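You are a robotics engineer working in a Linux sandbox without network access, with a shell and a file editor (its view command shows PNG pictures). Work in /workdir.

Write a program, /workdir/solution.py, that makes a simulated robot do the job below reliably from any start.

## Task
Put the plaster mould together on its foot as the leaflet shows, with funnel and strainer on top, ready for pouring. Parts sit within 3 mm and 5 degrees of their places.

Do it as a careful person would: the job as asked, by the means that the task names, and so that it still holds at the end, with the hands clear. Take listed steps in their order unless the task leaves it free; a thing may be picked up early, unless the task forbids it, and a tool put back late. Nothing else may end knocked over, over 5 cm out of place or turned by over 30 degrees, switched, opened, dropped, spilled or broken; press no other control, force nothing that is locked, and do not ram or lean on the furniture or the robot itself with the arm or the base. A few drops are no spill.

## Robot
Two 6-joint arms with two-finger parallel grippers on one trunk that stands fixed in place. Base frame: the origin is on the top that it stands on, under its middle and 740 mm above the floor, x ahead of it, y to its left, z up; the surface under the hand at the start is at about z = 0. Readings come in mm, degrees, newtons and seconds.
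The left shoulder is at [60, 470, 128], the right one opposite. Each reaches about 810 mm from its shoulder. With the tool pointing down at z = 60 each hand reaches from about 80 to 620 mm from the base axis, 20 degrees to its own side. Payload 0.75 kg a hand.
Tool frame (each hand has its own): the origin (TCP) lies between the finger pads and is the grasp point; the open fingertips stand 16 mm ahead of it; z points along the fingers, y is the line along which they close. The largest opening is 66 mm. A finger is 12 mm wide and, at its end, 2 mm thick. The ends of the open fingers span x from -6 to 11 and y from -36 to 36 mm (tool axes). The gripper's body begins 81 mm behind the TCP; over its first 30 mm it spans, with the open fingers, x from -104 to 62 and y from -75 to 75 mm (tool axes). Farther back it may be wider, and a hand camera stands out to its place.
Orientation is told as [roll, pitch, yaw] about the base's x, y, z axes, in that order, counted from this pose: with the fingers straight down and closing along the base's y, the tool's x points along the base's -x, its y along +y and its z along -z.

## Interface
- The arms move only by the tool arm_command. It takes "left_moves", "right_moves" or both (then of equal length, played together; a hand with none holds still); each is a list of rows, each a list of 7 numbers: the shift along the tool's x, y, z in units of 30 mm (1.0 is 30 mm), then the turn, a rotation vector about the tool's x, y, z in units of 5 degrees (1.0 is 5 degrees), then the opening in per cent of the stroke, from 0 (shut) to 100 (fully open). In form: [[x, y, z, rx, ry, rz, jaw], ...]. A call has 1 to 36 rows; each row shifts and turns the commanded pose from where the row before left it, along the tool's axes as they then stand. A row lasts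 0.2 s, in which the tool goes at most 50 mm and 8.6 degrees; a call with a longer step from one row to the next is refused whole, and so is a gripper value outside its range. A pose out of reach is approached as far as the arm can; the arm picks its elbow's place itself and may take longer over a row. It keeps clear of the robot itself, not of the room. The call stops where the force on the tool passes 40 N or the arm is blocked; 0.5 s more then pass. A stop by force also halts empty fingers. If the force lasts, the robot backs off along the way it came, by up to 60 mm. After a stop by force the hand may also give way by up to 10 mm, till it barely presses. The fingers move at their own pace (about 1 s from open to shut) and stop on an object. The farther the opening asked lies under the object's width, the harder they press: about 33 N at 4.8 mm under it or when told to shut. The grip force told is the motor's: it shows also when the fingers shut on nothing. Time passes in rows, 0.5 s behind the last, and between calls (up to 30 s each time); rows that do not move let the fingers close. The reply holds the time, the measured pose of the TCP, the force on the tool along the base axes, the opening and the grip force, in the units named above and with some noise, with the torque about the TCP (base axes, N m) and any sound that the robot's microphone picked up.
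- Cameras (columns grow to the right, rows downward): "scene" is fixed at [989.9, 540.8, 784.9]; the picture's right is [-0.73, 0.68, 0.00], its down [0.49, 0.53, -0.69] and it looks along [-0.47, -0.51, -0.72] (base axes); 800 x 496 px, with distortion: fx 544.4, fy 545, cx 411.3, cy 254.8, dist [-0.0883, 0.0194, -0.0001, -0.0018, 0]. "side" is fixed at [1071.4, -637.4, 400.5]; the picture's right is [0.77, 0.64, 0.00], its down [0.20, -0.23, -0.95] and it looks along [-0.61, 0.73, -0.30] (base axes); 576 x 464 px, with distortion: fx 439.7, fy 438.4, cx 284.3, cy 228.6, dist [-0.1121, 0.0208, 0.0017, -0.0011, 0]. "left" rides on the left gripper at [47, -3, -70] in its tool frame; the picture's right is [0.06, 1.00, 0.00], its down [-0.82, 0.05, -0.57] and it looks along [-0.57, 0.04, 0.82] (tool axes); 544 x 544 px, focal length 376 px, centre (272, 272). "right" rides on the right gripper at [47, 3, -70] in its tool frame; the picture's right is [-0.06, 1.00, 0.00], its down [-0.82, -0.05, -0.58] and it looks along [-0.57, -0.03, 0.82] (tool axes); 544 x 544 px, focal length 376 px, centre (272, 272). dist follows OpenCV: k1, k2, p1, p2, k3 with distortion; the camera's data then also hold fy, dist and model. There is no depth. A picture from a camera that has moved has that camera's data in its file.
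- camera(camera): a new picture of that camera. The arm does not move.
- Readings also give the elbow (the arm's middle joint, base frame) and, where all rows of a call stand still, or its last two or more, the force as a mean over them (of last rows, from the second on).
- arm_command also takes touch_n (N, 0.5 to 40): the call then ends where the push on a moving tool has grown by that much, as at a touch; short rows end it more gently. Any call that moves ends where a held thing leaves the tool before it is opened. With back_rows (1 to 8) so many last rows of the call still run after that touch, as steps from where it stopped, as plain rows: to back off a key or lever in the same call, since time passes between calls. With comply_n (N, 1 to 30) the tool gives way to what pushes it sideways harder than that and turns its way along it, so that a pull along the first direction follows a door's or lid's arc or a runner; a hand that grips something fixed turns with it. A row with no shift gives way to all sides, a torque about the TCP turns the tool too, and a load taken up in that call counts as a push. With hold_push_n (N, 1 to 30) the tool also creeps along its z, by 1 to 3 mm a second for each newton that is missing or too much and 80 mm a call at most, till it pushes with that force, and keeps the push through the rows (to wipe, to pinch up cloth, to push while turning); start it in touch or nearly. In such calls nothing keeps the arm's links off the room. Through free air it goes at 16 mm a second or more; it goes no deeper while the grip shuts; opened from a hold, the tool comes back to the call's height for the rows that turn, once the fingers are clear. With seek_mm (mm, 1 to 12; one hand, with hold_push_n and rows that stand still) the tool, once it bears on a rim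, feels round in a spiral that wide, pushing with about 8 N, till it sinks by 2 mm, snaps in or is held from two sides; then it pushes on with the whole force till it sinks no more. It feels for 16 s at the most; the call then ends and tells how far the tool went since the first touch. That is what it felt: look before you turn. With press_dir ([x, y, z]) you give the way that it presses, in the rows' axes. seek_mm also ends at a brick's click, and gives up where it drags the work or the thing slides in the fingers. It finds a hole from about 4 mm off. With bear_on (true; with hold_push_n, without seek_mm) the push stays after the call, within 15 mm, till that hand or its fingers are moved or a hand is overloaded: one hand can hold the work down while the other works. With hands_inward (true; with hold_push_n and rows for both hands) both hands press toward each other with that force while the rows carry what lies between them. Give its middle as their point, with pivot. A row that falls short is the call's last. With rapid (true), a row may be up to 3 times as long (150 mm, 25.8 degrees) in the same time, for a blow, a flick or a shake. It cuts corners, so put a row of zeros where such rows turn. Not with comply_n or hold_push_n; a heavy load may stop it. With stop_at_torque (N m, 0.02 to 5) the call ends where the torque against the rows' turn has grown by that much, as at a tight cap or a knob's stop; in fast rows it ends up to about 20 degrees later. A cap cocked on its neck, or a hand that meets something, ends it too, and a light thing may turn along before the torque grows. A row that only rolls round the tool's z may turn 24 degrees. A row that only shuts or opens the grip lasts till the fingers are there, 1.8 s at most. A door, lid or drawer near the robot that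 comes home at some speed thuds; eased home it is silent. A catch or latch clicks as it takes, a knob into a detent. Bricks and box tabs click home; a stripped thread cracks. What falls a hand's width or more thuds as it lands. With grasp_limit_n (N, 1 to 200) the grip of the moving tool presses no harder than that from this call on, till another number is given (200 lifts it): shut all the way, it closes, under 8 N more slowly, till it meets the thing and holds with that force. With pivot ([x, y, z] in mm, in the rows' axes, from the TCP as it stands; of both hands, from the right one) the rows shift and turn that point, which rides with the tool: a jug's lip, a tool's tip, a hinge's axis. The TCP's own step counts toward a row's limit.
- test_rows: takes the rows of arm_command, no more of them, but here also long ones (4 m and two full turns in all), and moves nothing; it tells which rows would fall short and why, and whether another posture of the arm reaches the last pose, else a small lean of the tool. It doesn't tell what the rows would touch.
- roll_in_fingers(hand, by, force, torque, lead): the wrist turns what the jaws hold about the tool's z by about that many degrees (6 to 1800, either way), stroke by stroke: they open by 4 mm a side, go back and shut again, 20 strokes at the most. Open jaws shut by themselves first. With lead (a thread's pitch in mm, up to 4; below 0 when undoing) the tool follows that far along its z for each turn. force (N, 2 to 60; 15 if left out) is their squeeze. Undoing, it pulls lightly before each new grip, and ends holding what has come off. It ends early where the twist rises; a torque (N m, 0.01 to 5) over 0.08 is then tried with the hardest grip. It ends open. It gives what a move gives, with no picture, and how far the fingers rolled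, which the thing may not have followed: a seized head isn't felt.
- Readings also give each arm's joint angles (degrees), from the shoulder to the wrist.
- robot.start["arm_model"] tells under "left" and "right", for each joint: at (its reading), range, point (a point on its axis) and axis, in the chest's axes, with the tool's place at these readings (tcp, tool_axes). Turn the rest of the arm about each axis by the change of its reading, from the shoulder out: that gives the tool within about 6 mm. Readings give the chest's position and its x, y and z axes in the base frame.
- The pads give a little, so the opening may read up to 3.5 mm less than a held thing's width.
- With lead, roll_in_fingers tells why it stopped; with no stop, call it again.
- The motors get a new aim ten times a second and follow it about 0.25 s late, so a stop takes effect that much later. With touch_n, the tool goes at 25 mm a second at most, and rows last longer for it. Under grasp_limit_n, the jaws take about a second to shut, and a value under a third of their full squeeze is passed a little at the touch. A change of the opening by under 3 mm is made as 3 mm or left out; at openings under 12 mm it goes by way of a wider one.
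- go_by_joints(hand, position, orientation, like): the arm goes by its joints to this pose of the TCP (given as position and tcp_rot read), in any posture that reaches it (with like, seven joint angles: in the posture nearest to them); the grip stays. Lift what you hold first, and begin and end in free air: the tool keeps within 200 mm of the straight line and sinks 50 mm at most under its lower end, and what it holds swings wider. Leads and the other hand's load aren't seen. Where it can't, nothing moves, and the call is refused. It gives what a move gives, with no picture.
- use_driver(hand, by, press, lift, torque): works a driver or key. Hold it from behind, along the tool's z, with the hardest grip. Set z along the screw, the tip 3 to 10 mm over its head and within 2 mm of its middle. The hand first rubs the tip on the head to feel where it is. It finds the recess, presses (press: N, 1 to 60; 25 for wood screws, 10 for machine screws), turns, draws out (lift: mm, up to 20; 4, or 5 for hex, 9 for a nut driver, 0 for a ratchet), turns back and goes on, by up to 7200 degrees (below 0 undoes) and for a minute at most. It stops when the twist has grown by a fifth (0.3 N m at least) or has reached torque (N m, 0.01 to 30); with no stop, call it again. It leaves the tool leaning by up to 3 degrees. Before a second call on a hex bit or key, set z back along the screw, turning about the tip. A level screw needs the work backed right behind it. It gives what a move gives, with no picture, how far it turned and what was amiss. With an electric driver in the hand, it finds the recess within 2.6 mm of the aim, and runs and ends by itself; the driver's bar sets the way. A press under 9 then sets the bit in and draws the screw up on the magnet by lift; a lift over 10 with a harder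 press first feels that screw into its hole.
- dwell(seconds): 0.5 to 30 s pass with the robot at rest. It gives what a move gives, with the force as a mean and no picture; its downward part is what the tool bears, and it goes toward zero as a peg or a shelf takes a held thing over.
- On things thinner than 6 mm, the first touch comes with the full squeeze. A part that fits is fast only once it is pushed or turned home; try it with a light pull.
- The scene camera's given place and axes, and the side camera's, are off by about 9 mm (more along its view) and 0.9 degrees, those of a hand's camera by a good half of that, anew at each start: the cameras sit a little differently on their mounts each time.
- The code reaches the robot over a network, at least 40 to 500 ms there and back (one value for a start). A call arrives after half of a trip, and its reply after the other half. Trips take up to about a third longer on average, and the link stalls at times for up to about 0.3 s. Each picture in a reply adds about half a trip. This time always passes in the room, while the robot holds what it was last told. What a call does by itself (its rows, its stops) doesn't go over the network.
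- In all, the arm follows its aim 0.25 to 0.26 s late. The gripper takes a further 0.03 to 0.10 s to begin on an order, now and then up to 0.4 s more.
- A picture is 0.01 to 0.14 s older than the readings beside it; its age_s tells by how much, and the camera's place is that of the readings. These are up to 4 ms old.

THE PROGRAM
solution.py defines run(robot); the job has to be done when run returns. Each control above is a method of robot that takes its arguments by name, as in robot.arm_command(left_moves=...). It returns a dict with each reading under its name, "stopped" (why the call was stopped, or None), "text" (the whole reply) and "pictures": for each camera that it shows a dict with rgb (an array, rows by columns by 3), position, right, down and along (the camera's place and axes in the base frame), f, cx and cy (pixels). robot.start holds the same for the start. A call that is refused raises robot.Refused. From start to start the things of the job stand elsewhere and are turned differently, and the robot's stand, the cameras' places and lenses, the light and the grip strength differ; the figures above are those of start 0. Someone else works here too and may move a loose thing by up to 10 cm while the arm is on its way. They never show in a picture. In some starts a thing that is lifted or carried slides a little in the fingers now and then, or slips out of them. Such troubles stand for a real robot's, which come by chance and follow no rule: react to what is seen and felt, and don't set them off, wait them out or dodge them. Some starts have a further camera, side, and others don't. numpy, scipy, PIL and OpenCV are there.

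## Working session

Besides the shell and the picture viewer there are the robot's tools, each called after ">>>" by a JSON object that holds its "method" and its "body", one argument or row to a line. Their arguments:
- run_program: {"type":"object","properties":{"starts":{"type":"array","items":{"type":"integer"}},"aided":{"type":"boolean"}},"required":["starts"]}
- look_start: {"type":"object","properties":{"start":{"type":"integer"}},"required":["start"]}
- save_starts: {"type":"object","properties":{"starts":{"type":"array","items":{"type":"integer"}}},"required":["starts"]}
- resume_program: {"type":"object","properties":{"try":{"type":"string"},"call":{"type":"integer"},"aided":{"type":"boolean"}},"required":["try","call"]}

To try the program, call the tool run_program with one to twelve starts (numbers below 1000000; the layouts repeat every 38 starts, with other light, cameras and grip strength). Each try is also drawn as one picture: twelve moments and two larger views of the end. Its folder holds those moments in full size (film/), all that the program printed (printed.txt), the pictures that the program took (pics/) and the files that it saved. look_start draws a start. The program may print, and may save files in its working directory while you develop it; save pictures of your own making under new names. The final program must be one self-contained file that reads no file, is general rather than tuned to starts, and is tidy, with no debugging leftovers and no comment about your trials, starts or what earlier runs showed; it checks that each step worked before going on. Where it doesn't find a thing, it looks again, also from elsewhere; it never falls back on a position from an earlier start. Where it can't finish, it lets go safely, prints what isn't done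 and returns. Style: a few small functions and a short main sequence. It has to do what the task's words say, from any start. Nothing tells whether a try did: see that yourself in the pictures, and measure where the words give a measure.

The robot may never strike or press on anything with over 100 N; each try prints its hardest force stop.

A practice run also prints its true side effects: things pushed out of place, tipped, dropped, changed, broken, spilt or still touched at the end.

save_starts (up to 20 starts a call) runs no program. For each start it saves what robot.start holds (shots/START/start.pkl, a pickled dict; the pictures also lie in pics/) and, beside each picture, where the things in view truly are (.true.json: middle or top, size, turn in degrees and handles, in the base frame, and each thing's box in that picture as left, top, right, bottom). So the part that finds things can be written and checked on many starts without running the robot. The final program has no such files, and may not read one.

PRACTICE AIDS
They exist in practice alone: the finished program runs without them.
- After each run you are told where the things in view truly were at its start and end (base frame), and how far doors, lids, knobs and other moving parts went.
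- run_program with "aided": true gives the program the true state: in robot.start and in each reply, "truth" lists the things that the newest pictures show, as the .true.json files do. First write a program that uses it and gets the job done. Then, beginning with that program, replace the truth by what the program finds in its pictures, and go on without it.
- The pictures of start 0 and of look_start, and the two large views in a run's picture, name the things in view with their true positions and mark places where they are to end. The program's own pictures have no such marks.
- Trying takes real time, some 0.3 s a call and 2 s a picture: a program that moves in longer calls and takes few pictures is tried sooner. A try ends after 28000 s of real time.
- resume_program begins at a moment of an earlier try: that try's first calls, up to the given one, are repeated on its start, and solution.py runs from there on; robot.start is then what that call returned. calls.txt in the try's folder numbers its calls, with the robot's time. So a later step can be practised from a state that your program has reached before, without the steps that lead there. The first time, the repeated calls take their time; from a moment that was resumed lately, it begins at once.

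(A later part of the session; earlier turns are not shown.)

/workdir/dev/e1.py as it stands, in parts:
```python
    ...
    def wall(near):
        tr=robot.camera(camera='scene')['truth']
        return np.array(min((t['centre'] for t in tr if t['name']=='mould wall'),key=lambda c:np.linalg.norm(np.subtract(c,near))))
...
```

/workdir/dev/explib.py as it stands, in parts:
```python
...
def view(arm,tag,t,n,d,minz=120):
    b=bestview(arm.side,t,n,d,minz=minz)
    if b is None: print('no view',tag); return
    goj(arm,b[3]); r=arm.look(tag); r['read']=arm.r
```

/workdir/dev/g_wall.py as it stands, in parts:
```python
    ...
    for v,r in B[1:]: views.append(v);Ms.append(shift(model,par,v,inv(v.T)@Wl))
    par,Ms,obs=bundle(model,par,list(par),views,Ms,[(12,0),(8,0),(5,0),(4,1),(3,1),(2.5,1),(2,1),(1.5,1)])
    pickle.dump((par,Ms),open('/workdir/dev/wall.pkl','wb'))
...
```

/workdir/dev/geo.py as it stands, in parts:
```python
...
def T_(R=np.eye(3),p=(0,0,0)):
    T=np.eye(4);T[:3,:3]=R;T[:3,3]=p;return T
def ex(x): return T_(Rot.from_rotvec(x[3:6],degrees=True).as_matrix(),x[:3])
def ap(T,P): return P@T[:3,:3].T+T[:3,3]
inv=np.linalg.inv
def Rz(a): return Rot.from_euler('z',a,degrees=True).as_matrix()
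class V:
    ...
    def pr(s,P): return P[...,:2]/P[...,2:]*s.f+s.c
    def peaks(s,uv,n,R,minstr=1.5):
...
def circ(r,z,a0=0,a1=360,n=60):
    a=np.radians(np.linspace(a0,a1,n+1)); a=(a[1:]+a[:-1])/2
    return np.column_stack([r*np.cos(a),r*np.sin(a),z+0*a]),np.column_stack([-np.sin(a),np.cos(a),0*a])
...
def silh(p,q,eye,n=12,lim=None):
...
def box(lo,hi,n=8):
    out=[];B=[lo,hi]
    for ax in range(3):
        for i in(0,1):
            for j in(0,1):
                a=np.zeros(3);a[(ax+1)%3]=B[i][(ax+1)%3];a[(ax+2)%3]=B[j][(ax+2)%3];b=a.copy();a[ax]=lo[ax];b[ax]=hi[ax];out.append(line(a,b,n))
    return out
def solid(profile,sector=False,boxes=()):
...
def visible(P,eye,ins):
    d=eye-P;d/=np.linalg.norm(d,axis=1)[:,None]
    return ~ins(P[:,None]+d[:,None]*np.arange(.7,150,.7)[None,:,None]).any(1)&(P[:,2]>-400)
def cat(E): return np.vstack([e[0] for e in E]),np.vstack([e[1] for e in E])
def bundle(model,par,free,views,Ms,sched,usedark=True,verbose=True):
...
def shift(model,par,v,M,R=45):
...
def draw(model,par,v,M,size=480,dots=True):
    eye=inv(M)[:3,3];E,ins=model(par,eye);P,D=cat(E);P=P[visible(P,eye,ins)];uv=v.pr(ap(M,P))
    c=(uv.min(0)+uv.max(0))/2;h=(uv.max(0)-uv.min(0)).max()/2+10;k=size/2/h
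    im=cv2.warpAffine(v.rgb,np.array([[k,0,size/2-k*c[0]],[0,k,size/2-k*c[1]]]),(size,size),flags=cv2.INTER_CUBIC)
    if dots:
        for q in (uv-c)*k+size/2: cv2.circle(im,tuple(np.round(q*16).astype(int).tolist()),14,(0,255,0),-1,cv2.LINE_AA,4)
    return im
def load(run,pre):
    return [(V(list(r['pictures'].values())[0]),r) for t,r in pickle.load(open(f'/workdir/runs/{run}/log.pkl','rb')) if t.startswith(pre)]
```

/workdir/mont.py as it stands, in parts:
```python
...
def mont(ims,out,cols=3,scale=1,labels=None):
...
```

View /workdir/v/a.png

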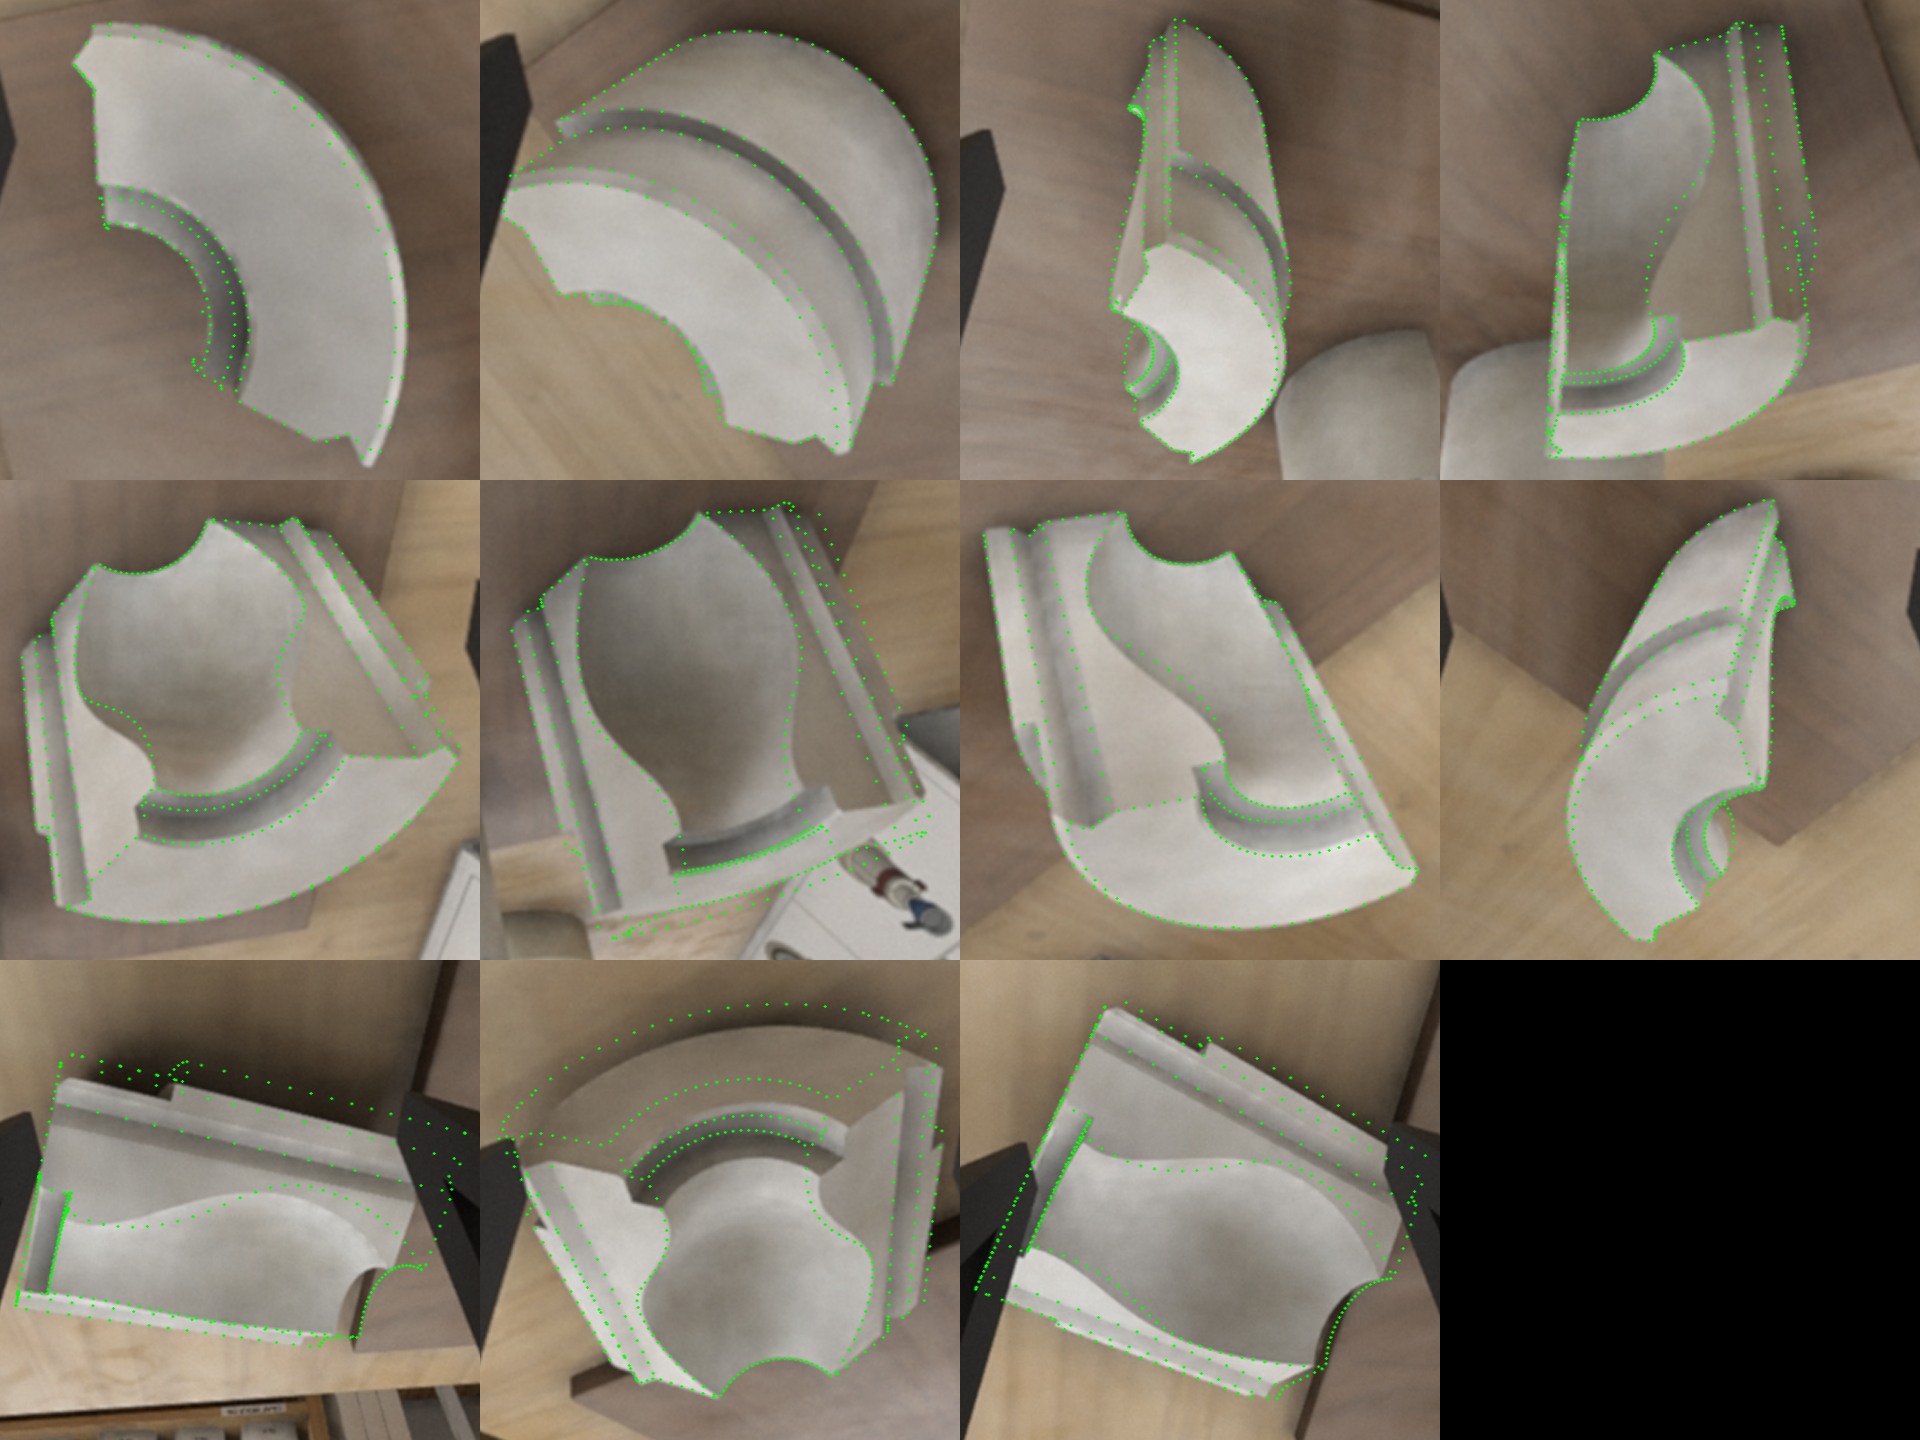

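```bash
cd /workdir
cat >> dev/geo.py <<'E'
def quick(model,par,v,M,spans=(20,14,10,7,5,4,3,2,2),cache=None):
    E,ins=cache
    for it,R in enumerate(spans):
        if it%3==0:
            eye=inv(M)[:3,3];P,D=cat(model(par,eye,False));ok=visible(P,eye,ins);P,D=P[ok],D[ok]
        C=ap(M,P);uv=v.pr(C);t=v.pr(ap(M,P+D*.1))-uv;t/=np.linalg.norm(t,axis=1)[:,None]+1e-9;n=t[:,::-1]*[-1,1]
        ij=np.clip(uv,0,543).astype(int);ok=(uv>4).all(1)&(uv<539).all(1)&(v.dark[ij[:,1],ij[:,0]]==0)
        C,uv,n=C[ok],uv[ok],n[ok];o,st=v.peaks(uv,n,R);c=C.mean(0)
        g=np.column_stack([n,-(n*C[:,:2]).sum(1)/C[:,2]])*v.f/C[:,2:];J=np.hstack([g,np.cross(C-c,g)*np.pi/180]);x=np.zeros(6)
        for _ in range(5):
            w=np.minimum(st/8,1)/(1+((o-J@x)/(R/4))**2)
            x=np.linalg.solve((J.T*w)@J+np.eye(6)*R*.5,(J.T*w)@o)
        M=T_(p=c)@ex(x)@T_(p=-c)@M
    return M,(np.minimum(st/6,1)*np.exp(-(o-J@x)**2)).mean()
def multi(model,par,v,M,n=14):
    cache=model(par,inv(M)[:3,3]);c=ap(M,cat(cache[0])[0]);c=np.median(c,0);rng=np.random.default_rng(0)
    return max((quick(model,par,v,T_(p=c)@ex(rng.normal(size=6)*[2,2,9,4,4,4]*(i>0))@T_(p=-c)@M,cache=cache) for i in range(n)),key=lambda r:r[1])
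E
cd dev && python3 - <<'E'
import re
s=open('g_wall.py').read()
s=s[:s.index("    par,Ms,obs=bundle")]+'''    par.update(pickle.load(open('/workdir/dev/wall.pkl','rb'))[0]);par.update(c42=29.)
    out=[multi(model,par,v,M) for v,M in zip(views,Ms)];print([round(o[1],2) for o in out]);Ms=[o[0] for o in out]
    par,Ms,obs=bundle(model,par,list(par),views,Ms,[(3,1),(2.5,1),(2,1),(1.5,1)])
    pickle.dump((par,Ms),open('/workdir/dev/wall2.pkl','wb'))
    mont([draw(model,par,v,M,400) for v,M in zip(views,Ms)][3:],'/workdir/v/a.png',4)
'''
open('g_wall.py','w').write(s)
E
time python3 g_wall.py
cat > g_rest.py <<'E'
from geo import *
G=lambda p:type('G',(),p)
def rev(prof,rings,sides,eye,full,extra=(),boxes=()):
    E=[circ(*prof[i],n=int(20+prof[i][0]*1.5)) for i in rings]
    for i in sides: E+=silh(prof[i],prof[i+1],eye,int(4+0*i)*2)
    E+=list(extra)
    for lo,hi in boxes: E+=box(lo,hi)
    return (E,solid(prof,False,boxes)) if full else E
def foot(p,eye,full=True):
    g=G(p);return rev([(0,0),(g.Rb,0),(66,g.zo),(g.Rt,30),(g.Ri,30),(g.Rr,g.zi),(g.Rf,g.zf),(0,g.zf)],[1,2,3,4,5,6],[1],eye,full)
def collar(p,eye,full=True):
    g=G(p);return rev([(g.Rh,0),(19,0),(19,g.zs),(29,g.zs),(29,g.zc),(g.Rt,30.5),(g.Ri,30.5),(g.Rh,g.zi)],[0,3,4,5,6],[3],eye,full)
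def funnel(p,eye,full=True):
    g=G(p);return rev([(39,0),(41,0),(g.R1,g.z1),(g.Rs,g.zs),(g.Rp,g.zs),(g.Rp,g.zp),(g.Rt,64),(g.Ri,64),(g.Ri,40),(39,10)],[1,2,3,4,6,7],[1,2,4,5],eye,full)
def hoop(p,eye,full=True):
    g=G(p);return rev([(g.Rib,0),(g.Rob,0),(g.Ro,18),(g.Ri,18)],[0,1,2,3],[1],eye,full,boxes=[((50.5,-g.w,g.zb),(73,g.w,g.zt)),((-73,-g.w,g.zb),(-50.5,g.w,g.zt))])
def strainer(p,eye,full=True):
    g=G(p);return rev([(0,0),(g.Rc,0),(g.Rc,g.zb),(43,g.zb),(43,g.zt),(g.Ri,g.zt),(g.Rm,g.zm),(0,g.zm)],[3,4,5,6],[],eye,full,boxes=[((g.x0,-g.w,g.h0),(g.x1,g.w,21))])
J={'foot':(foot,dict(Rb=66,zo=27,Rt=63,Ri=54,Rr=51.5,zi=27,Rf=51.5,zf=15),T_(p=[470,40,0])),
'collar':(collar,dict(Rh=14,zs=7,zc=29.5,Rt=28,Ri=15,zi=29),T_(p=[510,400,10])),
'funnel':(funnel,dict(R1=41,z1=10,Rs=20,zs=44,Rp=13.5,zp=60,Rt=12.5,Ri=10),T_(p=[460,275,10])),
'hoop':(hoop,dict(Rib=49,Rob=51,Ro=50.5,Ri=47.5,w=6,zb=0,zt=18),T_(Rz(100),[590,295,10])),
'strainer':(strainer,dict(Rc=34,zb=12,zt=14,Ri=31.5,Rm=31,zm=2,x0=42,x1=95,w=6,h0=11),T_(Rz(-11),[380,391,10])@T_(p=[-26,0,0]))}
if __name__=='__main__':
    ims=[]
    for k in sys.argv[1:]:
        model,par,W=J[k];views=[v for v,r in load('006_start0',k)]
        if k=='strainer':
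            for v in views: v.dark=cv2.dilate(cv2.erode(v.dark,np.ones((45,45))),np.ones((49,49)))
        Ms=[multi(model,par,v,shift(model,par,v,inv(v.T)@W),8)[0] for v in views]
        par,Ms,obs=bundle(model,par,list(par),views,Ms,[(6,1),(5,1),(4,1),(3,1),(2.5,1),(2,1),(1.5,1)])
        ims+=[draw(model,par,v,M,440) for v,M in zip(views,Ms)]
        for v,M in zip(views,Ms): print(k,(inv(W)@v.T)[:3,3].round(1),inv(M)[:3,3].round(1))
    mont(ims,'/workdir/v/b.png',4)
E
time python3 g_rest.py foot collar funnel hoop strainer
```

```text
[np.float64(0.68), np.float64(0.77), np.float64(0.7), np.float64(0.65), np.float64(0.71), np.float64(0.63), np.float64(0.71), np.float64(0.68), np.float64(0.68), np.float64(0.66), np.float64(0.62)]
med 0.159 {'R': 50.91, 'zs': 66.23, 'R2': 46.94, 'zc': 88.16, 'Rt': 44.84, 'Ri': 21.12, 'zi': 88.36, 'Rr': 19.96, 'zr': 83.09, 'rn': 16.4, 'c70': 17.47, 'c55': 24.28, 'c42': 30.95, 'c30': 31.68, 'c15': 27.86, 'c0': 17.71, 'tr': 40.82, 'tw': 3.78, 'th': 3.07, 'gw': 4.22, 'gh': 3.2, 'gr': 40.88, 'gap': 0.17, 'Rb': 51.07, 'R3': 46.96}
real	1m24.532s
user	1m27.752s
sys	0m0.220s
Traceback (most recent call last):
  File "/workdir/dev/g_rest.py", line 31, in <module>
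    par,Ms,obs=bundle(model,par,list(par),views,Ms,[(6,1),(5,1),(4,1),(3,1),(2.5,1),(2,1),(1.5,1)])
               ~~~~~~^^^^^^^^^^^^^^^^^^^^^^^^^^^^^^^^^^^^^^^^^^^^^^^^^^^^^^^^^^^^^^^^^^^^^^^^^^^^^^
  File "/workdir/dev/geo.py", line 91, in bundle
    s=least_squares(res,np.zeros(len(fr)+6*len(views)),loss='cauchy',f_scale=R/5,max_nfev=8)
  File "/workdir/dev/geo.py", line 88, in res
    P=cat(model(p,eye,False))[0][i]
      ~~~~~~~~~~~~~~~~~~~~~~~~~~^^^
IndexError: index 662 is out of bounds for axis 0 with size 662

real	0m2.462s
user	0m2.610s
sys	0m0.117s
```

View /workdir/v/a.png

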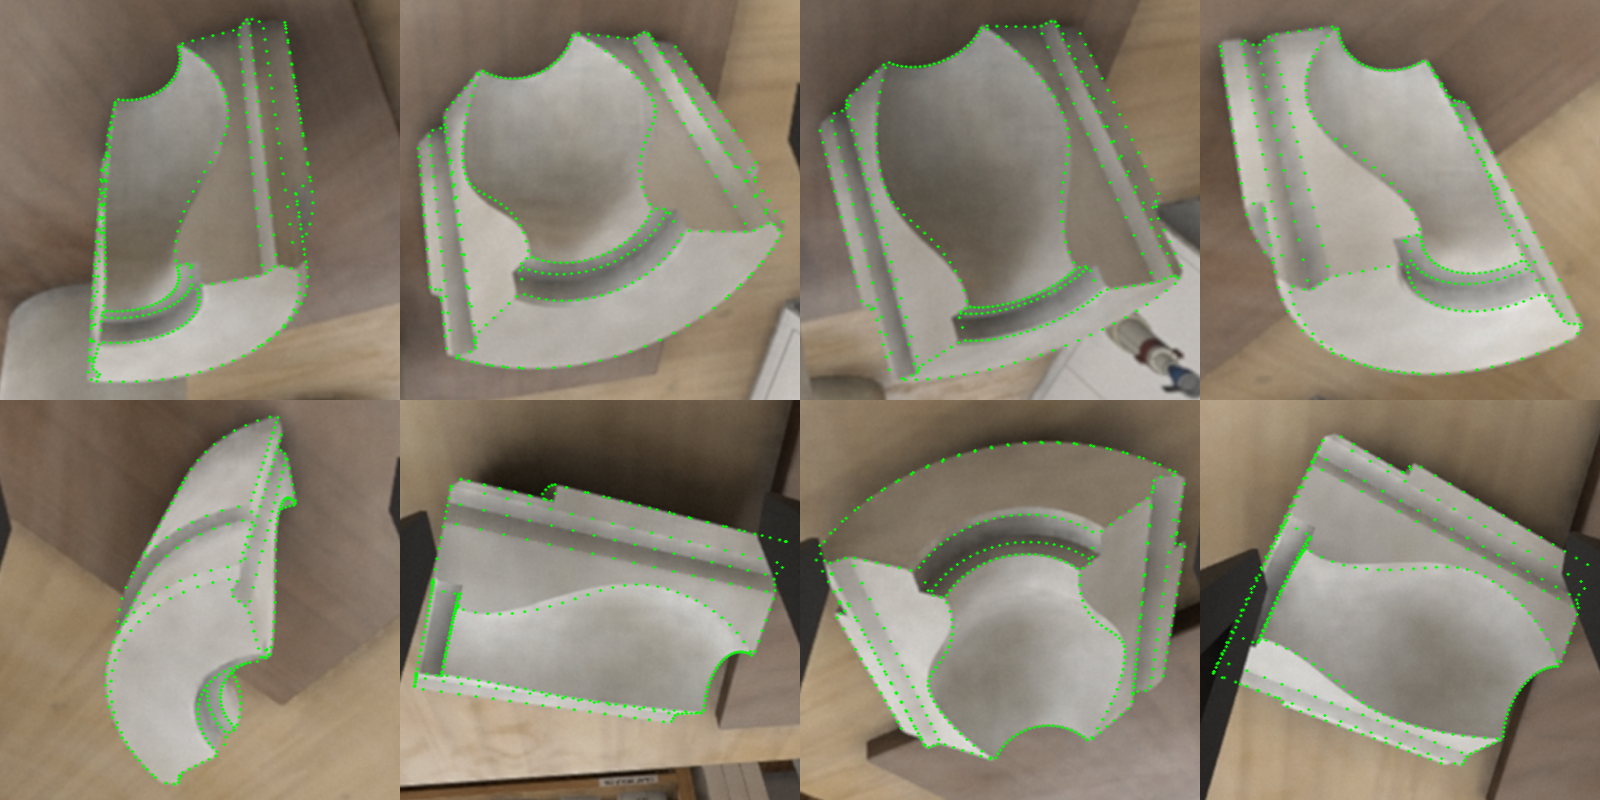

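View /workdir/v/b.png

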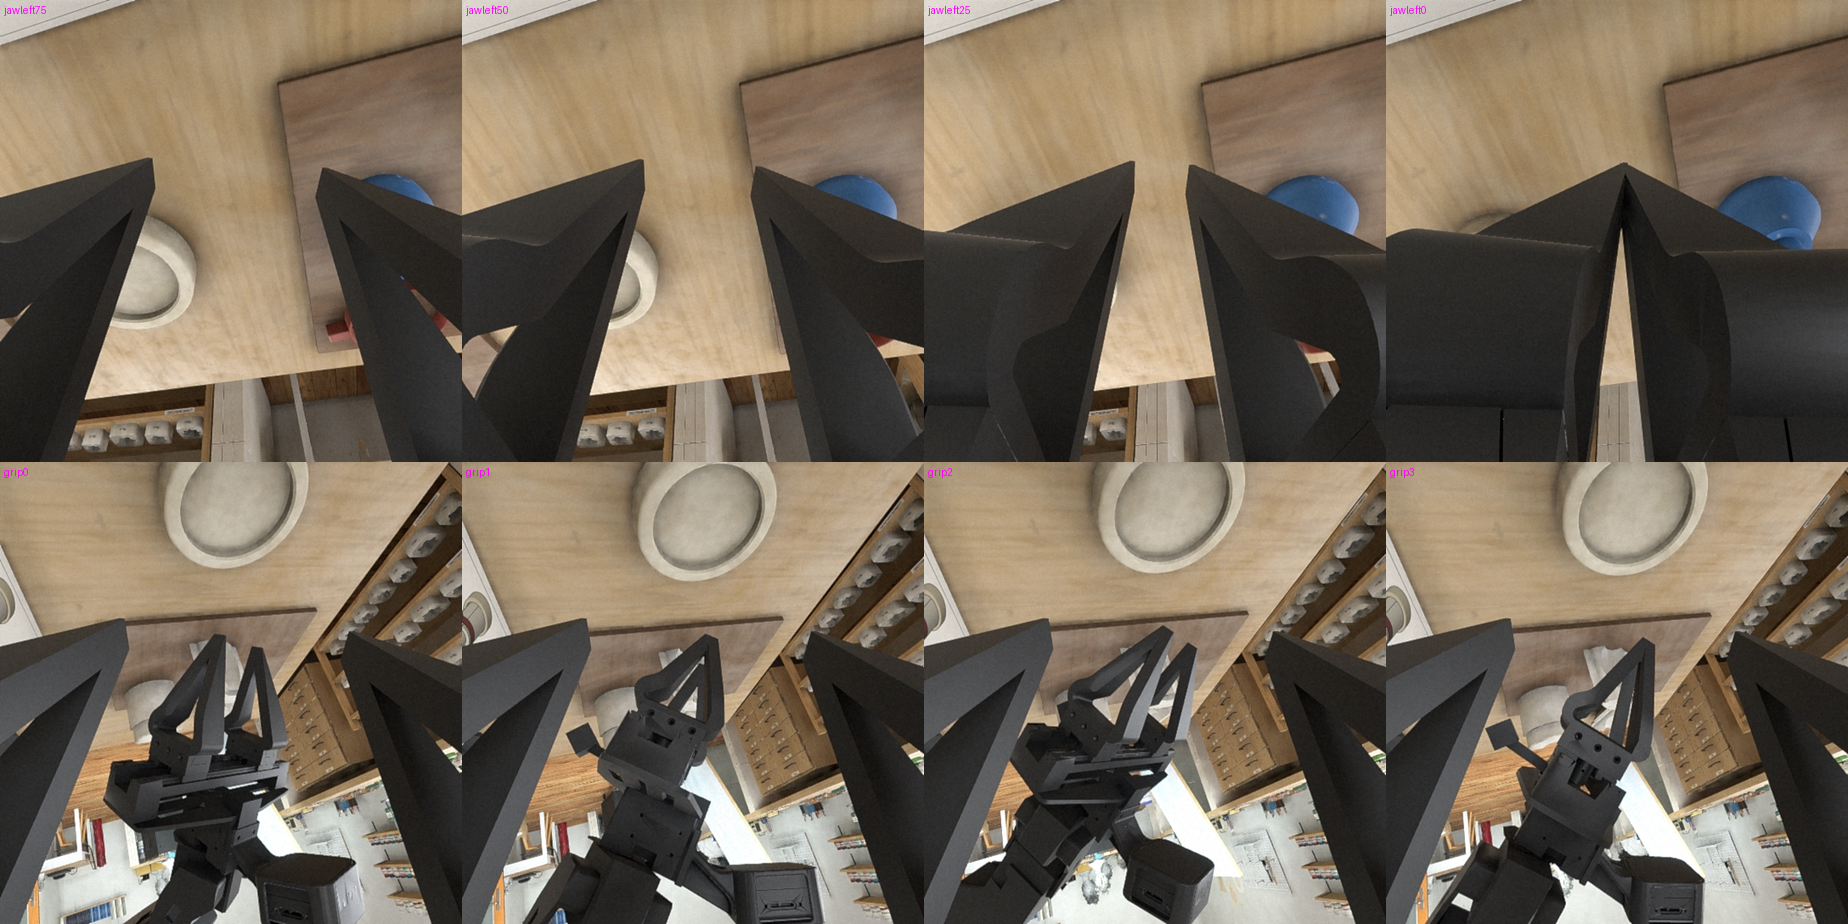

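```bash
cd /workdir/dev && sed -i 's/n=int(20+prof\[i\]\[0\]\*1.5)/n=70/' g_rest.py && time python3 g_rest.py foot collar funnel hoop strainer
```

```text
med 0.145 {'Rb': 66.11, 'zo': 28.22, 'Rt': 64.51, 'Ri': 54.08, 'Rr': 51.97, 'zi': 28.04, 'Rf': 51.6, 'zf': 16.95}
foot [-82.4 -97.  174.4] [ -63.6 -115.   175.5]
foot [ -97.4 -117.3  119.5] [ -95.5 -124.1  118.6]
foot [-138.5  -50.8  155.5] [-124.1  -75.8  155.8]
med 0.09 {'Rh': 14.0, 'zs': 7.15, 'zc': 30.45, 'Rt': 28.99, 'Ri': 15.72, 'zi': 29.0}
collar [-13.8   6.2 189.6] [-19.8  -3.4 201.5]
collar [-61.6  73.6 151.6] [-66.8  73.2 161.2]
collar [-49.8 138.4 107.1] [-22.8 149.  113.9]
med 0.096 {'R1': 41.0, 'z1': 14.91, 'Rs': 21.14, 'zs': 43.88, 'Rp': 13.4, 'zp': 59.86, 'Rt': 12.04, 'Ri': 9.67}
funnel [-15.5   4.9 199.6] [-16.7  -1.2 205.6]
funnel [-60.9  73.8 163.5] [-90.6  39.2 171.6]
funnel [-50.2 137.  110.4] [ 19.  151.3 114.2]
med 0.201 {'Rib': 49.26, 'Rob': 50.7, 'Ro': 50.75, 'Ri': 48.5, 'w': 6.24, 'zb': -0.22, 'zt': 16.58}
hoop [  6.5  13.  180.2] [ 20.   21.  196.3]
hoop [ 84.2  47.7 137.8] [ 83.7  55.4 146. ]
hoop [144.2  26.8  82.8] [148.5  34.6  87.1]
med 0.101 {'Rc': 34.0, 'zb': 13.87, 'zt': 13.86, 'Ri': 32.31, 'Rm': 31.83, 'zm': 0.96, 'x0': 42.61, 'x1': 91.62, 'w': 5.84, 'h0': 13.3}
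strainer [  3.   -0.7 179.3] [  6.   -8.1 187.3]
strainer [-59.4  58.1 152.2] [-64.9  58.2 159.8]
strainer [-59.4 123.1 102.6] [-66.5 125.9 106.6]
real	0m15.516s
user	0m22.936s
sys	0m0.146s
```

View /workdir/v/b.png

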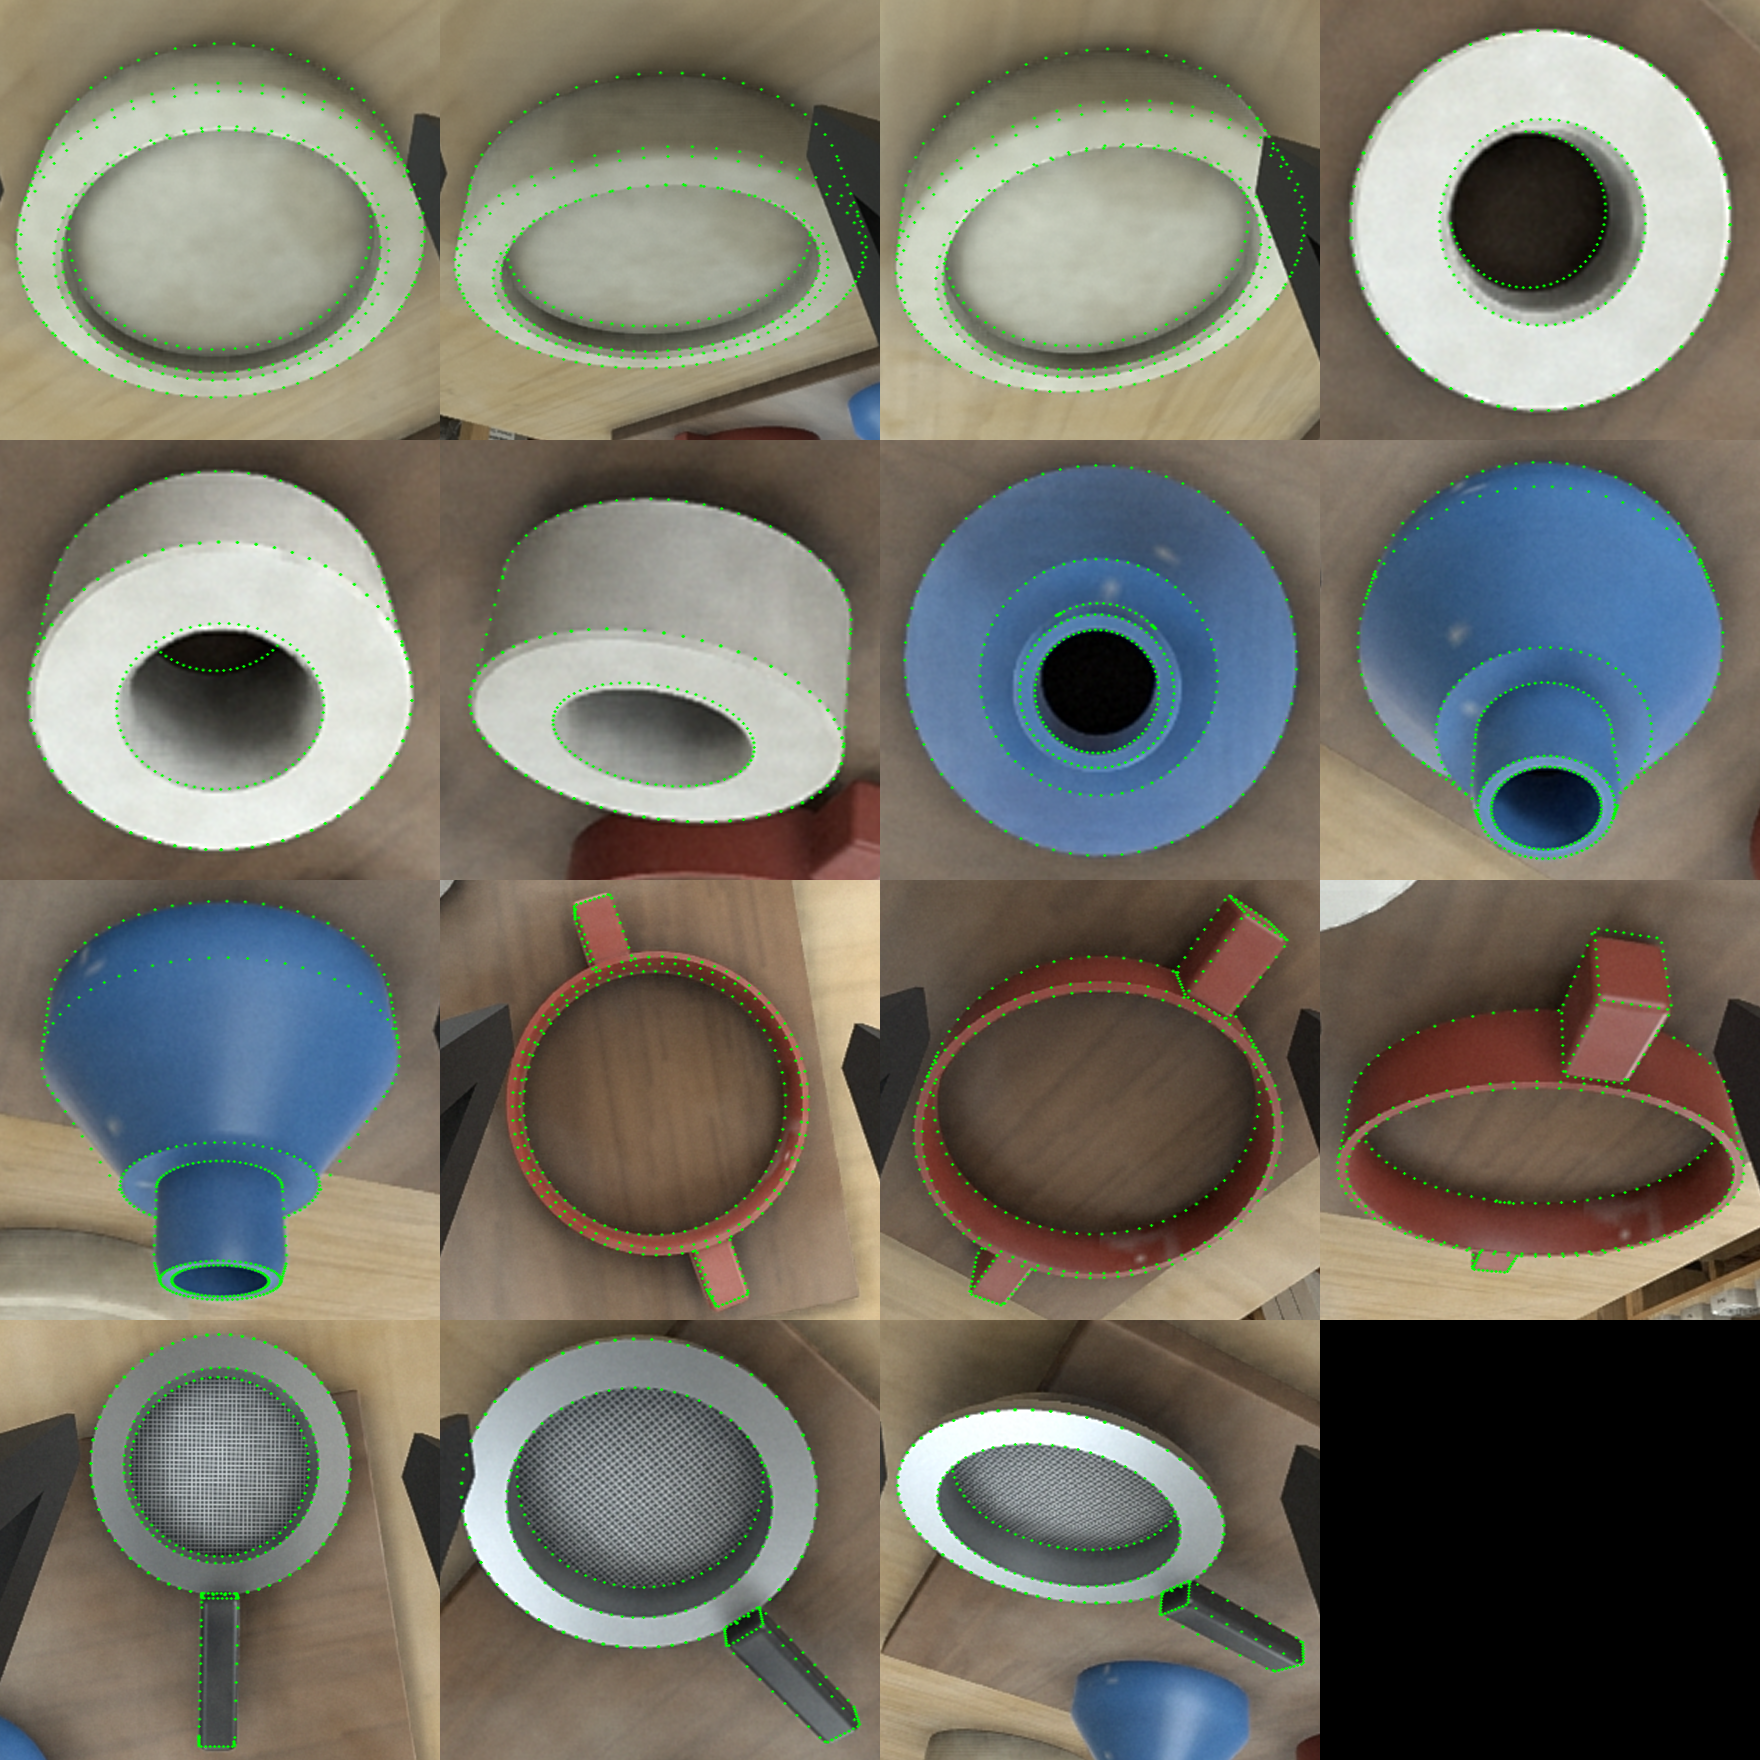

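```bash
cd /workdir/dev && python3 - <<'E'
from g_rest import *
ims=[]
def run(k,model,par,W,sched=[(2.5,1),(2.5,1),(2,1),(2,1),(1.5,1),(1.5,1)]):
    views=[v for v,r in load('006_start0',k)]
    if k=='strainer':
        for v in views: v.dark=cv2.dilate(cv2.erode(v.dark,np.ones((45,45))),np.ones((49,49)))
    Ms=[multi(model,par,v,shift(model,par,v,inv(v.T)@W),12)[0] for v in views]
    par,Ms,obs=bundle(model,par,list(par),views,Ms,sched)
    ims.append(draw(model,par,views[-1 if k!='foot' else 1],Ms[-1 if k!='foot' else 1],640))
run('foot',foot,dict(Rb=66,zo=28,Rt=64,Ri=54,Rr=52,zi=28,Rf=52,zf=20),J['foot'][2])
def st(p,eye,full=True):
    g=G(p);return rev([(0,0),(g.Rc,0),(g.Rc,g.zb),(43,g.zb),(43,g.zt),(g.Ri,g.zt),(g.Rm,g.zm),(0,g.zm)],[1,3,4,5,6],[],eye,full,boxes=[((g.x0,-g.w,g.h0),(g.x1,g.w,21))])
run('strainer',st,dict(Rc=36,zb=13,zt=14,Ri=32.3,Rm=32,zm=1,x0=42.6,x1=94,w=6,h0=13.3),J['strainer'][2],[(4,1),(4,1),(3,1),(2,1),(1.5,1),(1.5,1)])
run('funnel',funnel,dict(R1=41,z1=12,Rs=21,zs=44,Rp=13.4,zp=60,Rt=12,Ri=9.7),J['funnel'][2])
run('hoop',hoop,dict(Rib=48,Rob=51,Ro=51,Ri=48,w=6.3,zb=0,zt=17),J['hoop'][2])
run('collar',collar,dict(Rh=14,zs=6.5,zc=29.5,Rt=28,Ri=15.7,zi=29),J['collar'][2])
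import g_wall
par,Ms=pickle.load(open('wall2.pkl','rb'))
views=[v for v,r in load('007_start16','wall')]+[v for v,r in load('007_start16','lying')][1:]
par.update(Ri=22.5,Rr=21.,zr=83.3)
par,Ms,obs=bundle(g_wall.model,par,['Ri','Rr','zr','rn','c70','zc','Rt'],views,Ms,[(1.5,1),(1.5,1),(1.2,1)])
ims.append(draw(g_wall.model,par,views[-2],Ms[-2],640))
mont(ims,'/workdir/v/b.png',3)
E
```

```text
med 0.113 {'Rb': 66.15, 'zo': 28.34, 'Rt': 64.51, 'Ri': 54.08, 'Rr': 51.96, 'zi': 28.06, 'Rf': 52.1, 'zf': 20.05}
med 0.107 {'Rc': 34.55, 'zb': 13.9, 'zt': 13.89, 'Ri': 32.31, 'Rm': 31.9, 'zm': 0.94, 'x0': 42.66, 'x1': 91.71, 'w': 5.86, 'h0': 13.28}
med 0.099 {'R1': 40.97, 'z1': 15.02, 'Rs': 21.14, 'zs': 43.88, 'Rp': 13.4, 'zp': 59.76, 'Rt': 12.05, 'Ri': 9.68}
med 0.175 {'Rib': 48.18, 'Rob': 50.76, 'Ro': 50.79, 'Ri': 48.55, 'w': 6.29, 'zb': -1.0, 'zt': 16.53}
med 0.128 {'Rh': 14.0, 'zs': 6.48, 'zc': 29.01, 'Rt': 28.67, 'Ri': 15.58, 'zi': 29.0}
med 0.146 {'R': 50.91, 'zs': 66.23, 'R2': 46.94, 'zc': 88.18, 'Rt': 44.82, 'Ri': 23.25, 'zi': 88.36, 'Rr': 20.38, 'zr': 83.07, 'rn': 16.39, 'c70': 17.55, 'c55': 24.28, 'c42': 30.95, 'c30': 31.68, 'c15': 27.86, 'c0': 17.71, 'tr': 40.82, 'tw': 3.78, 'th': 3.07, 'gw': 4.22, 'gh': 3.2, 'gr': 40.88, 'gap': 0.17, 'Rb': 51.07, 'R3': 46.96}
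```

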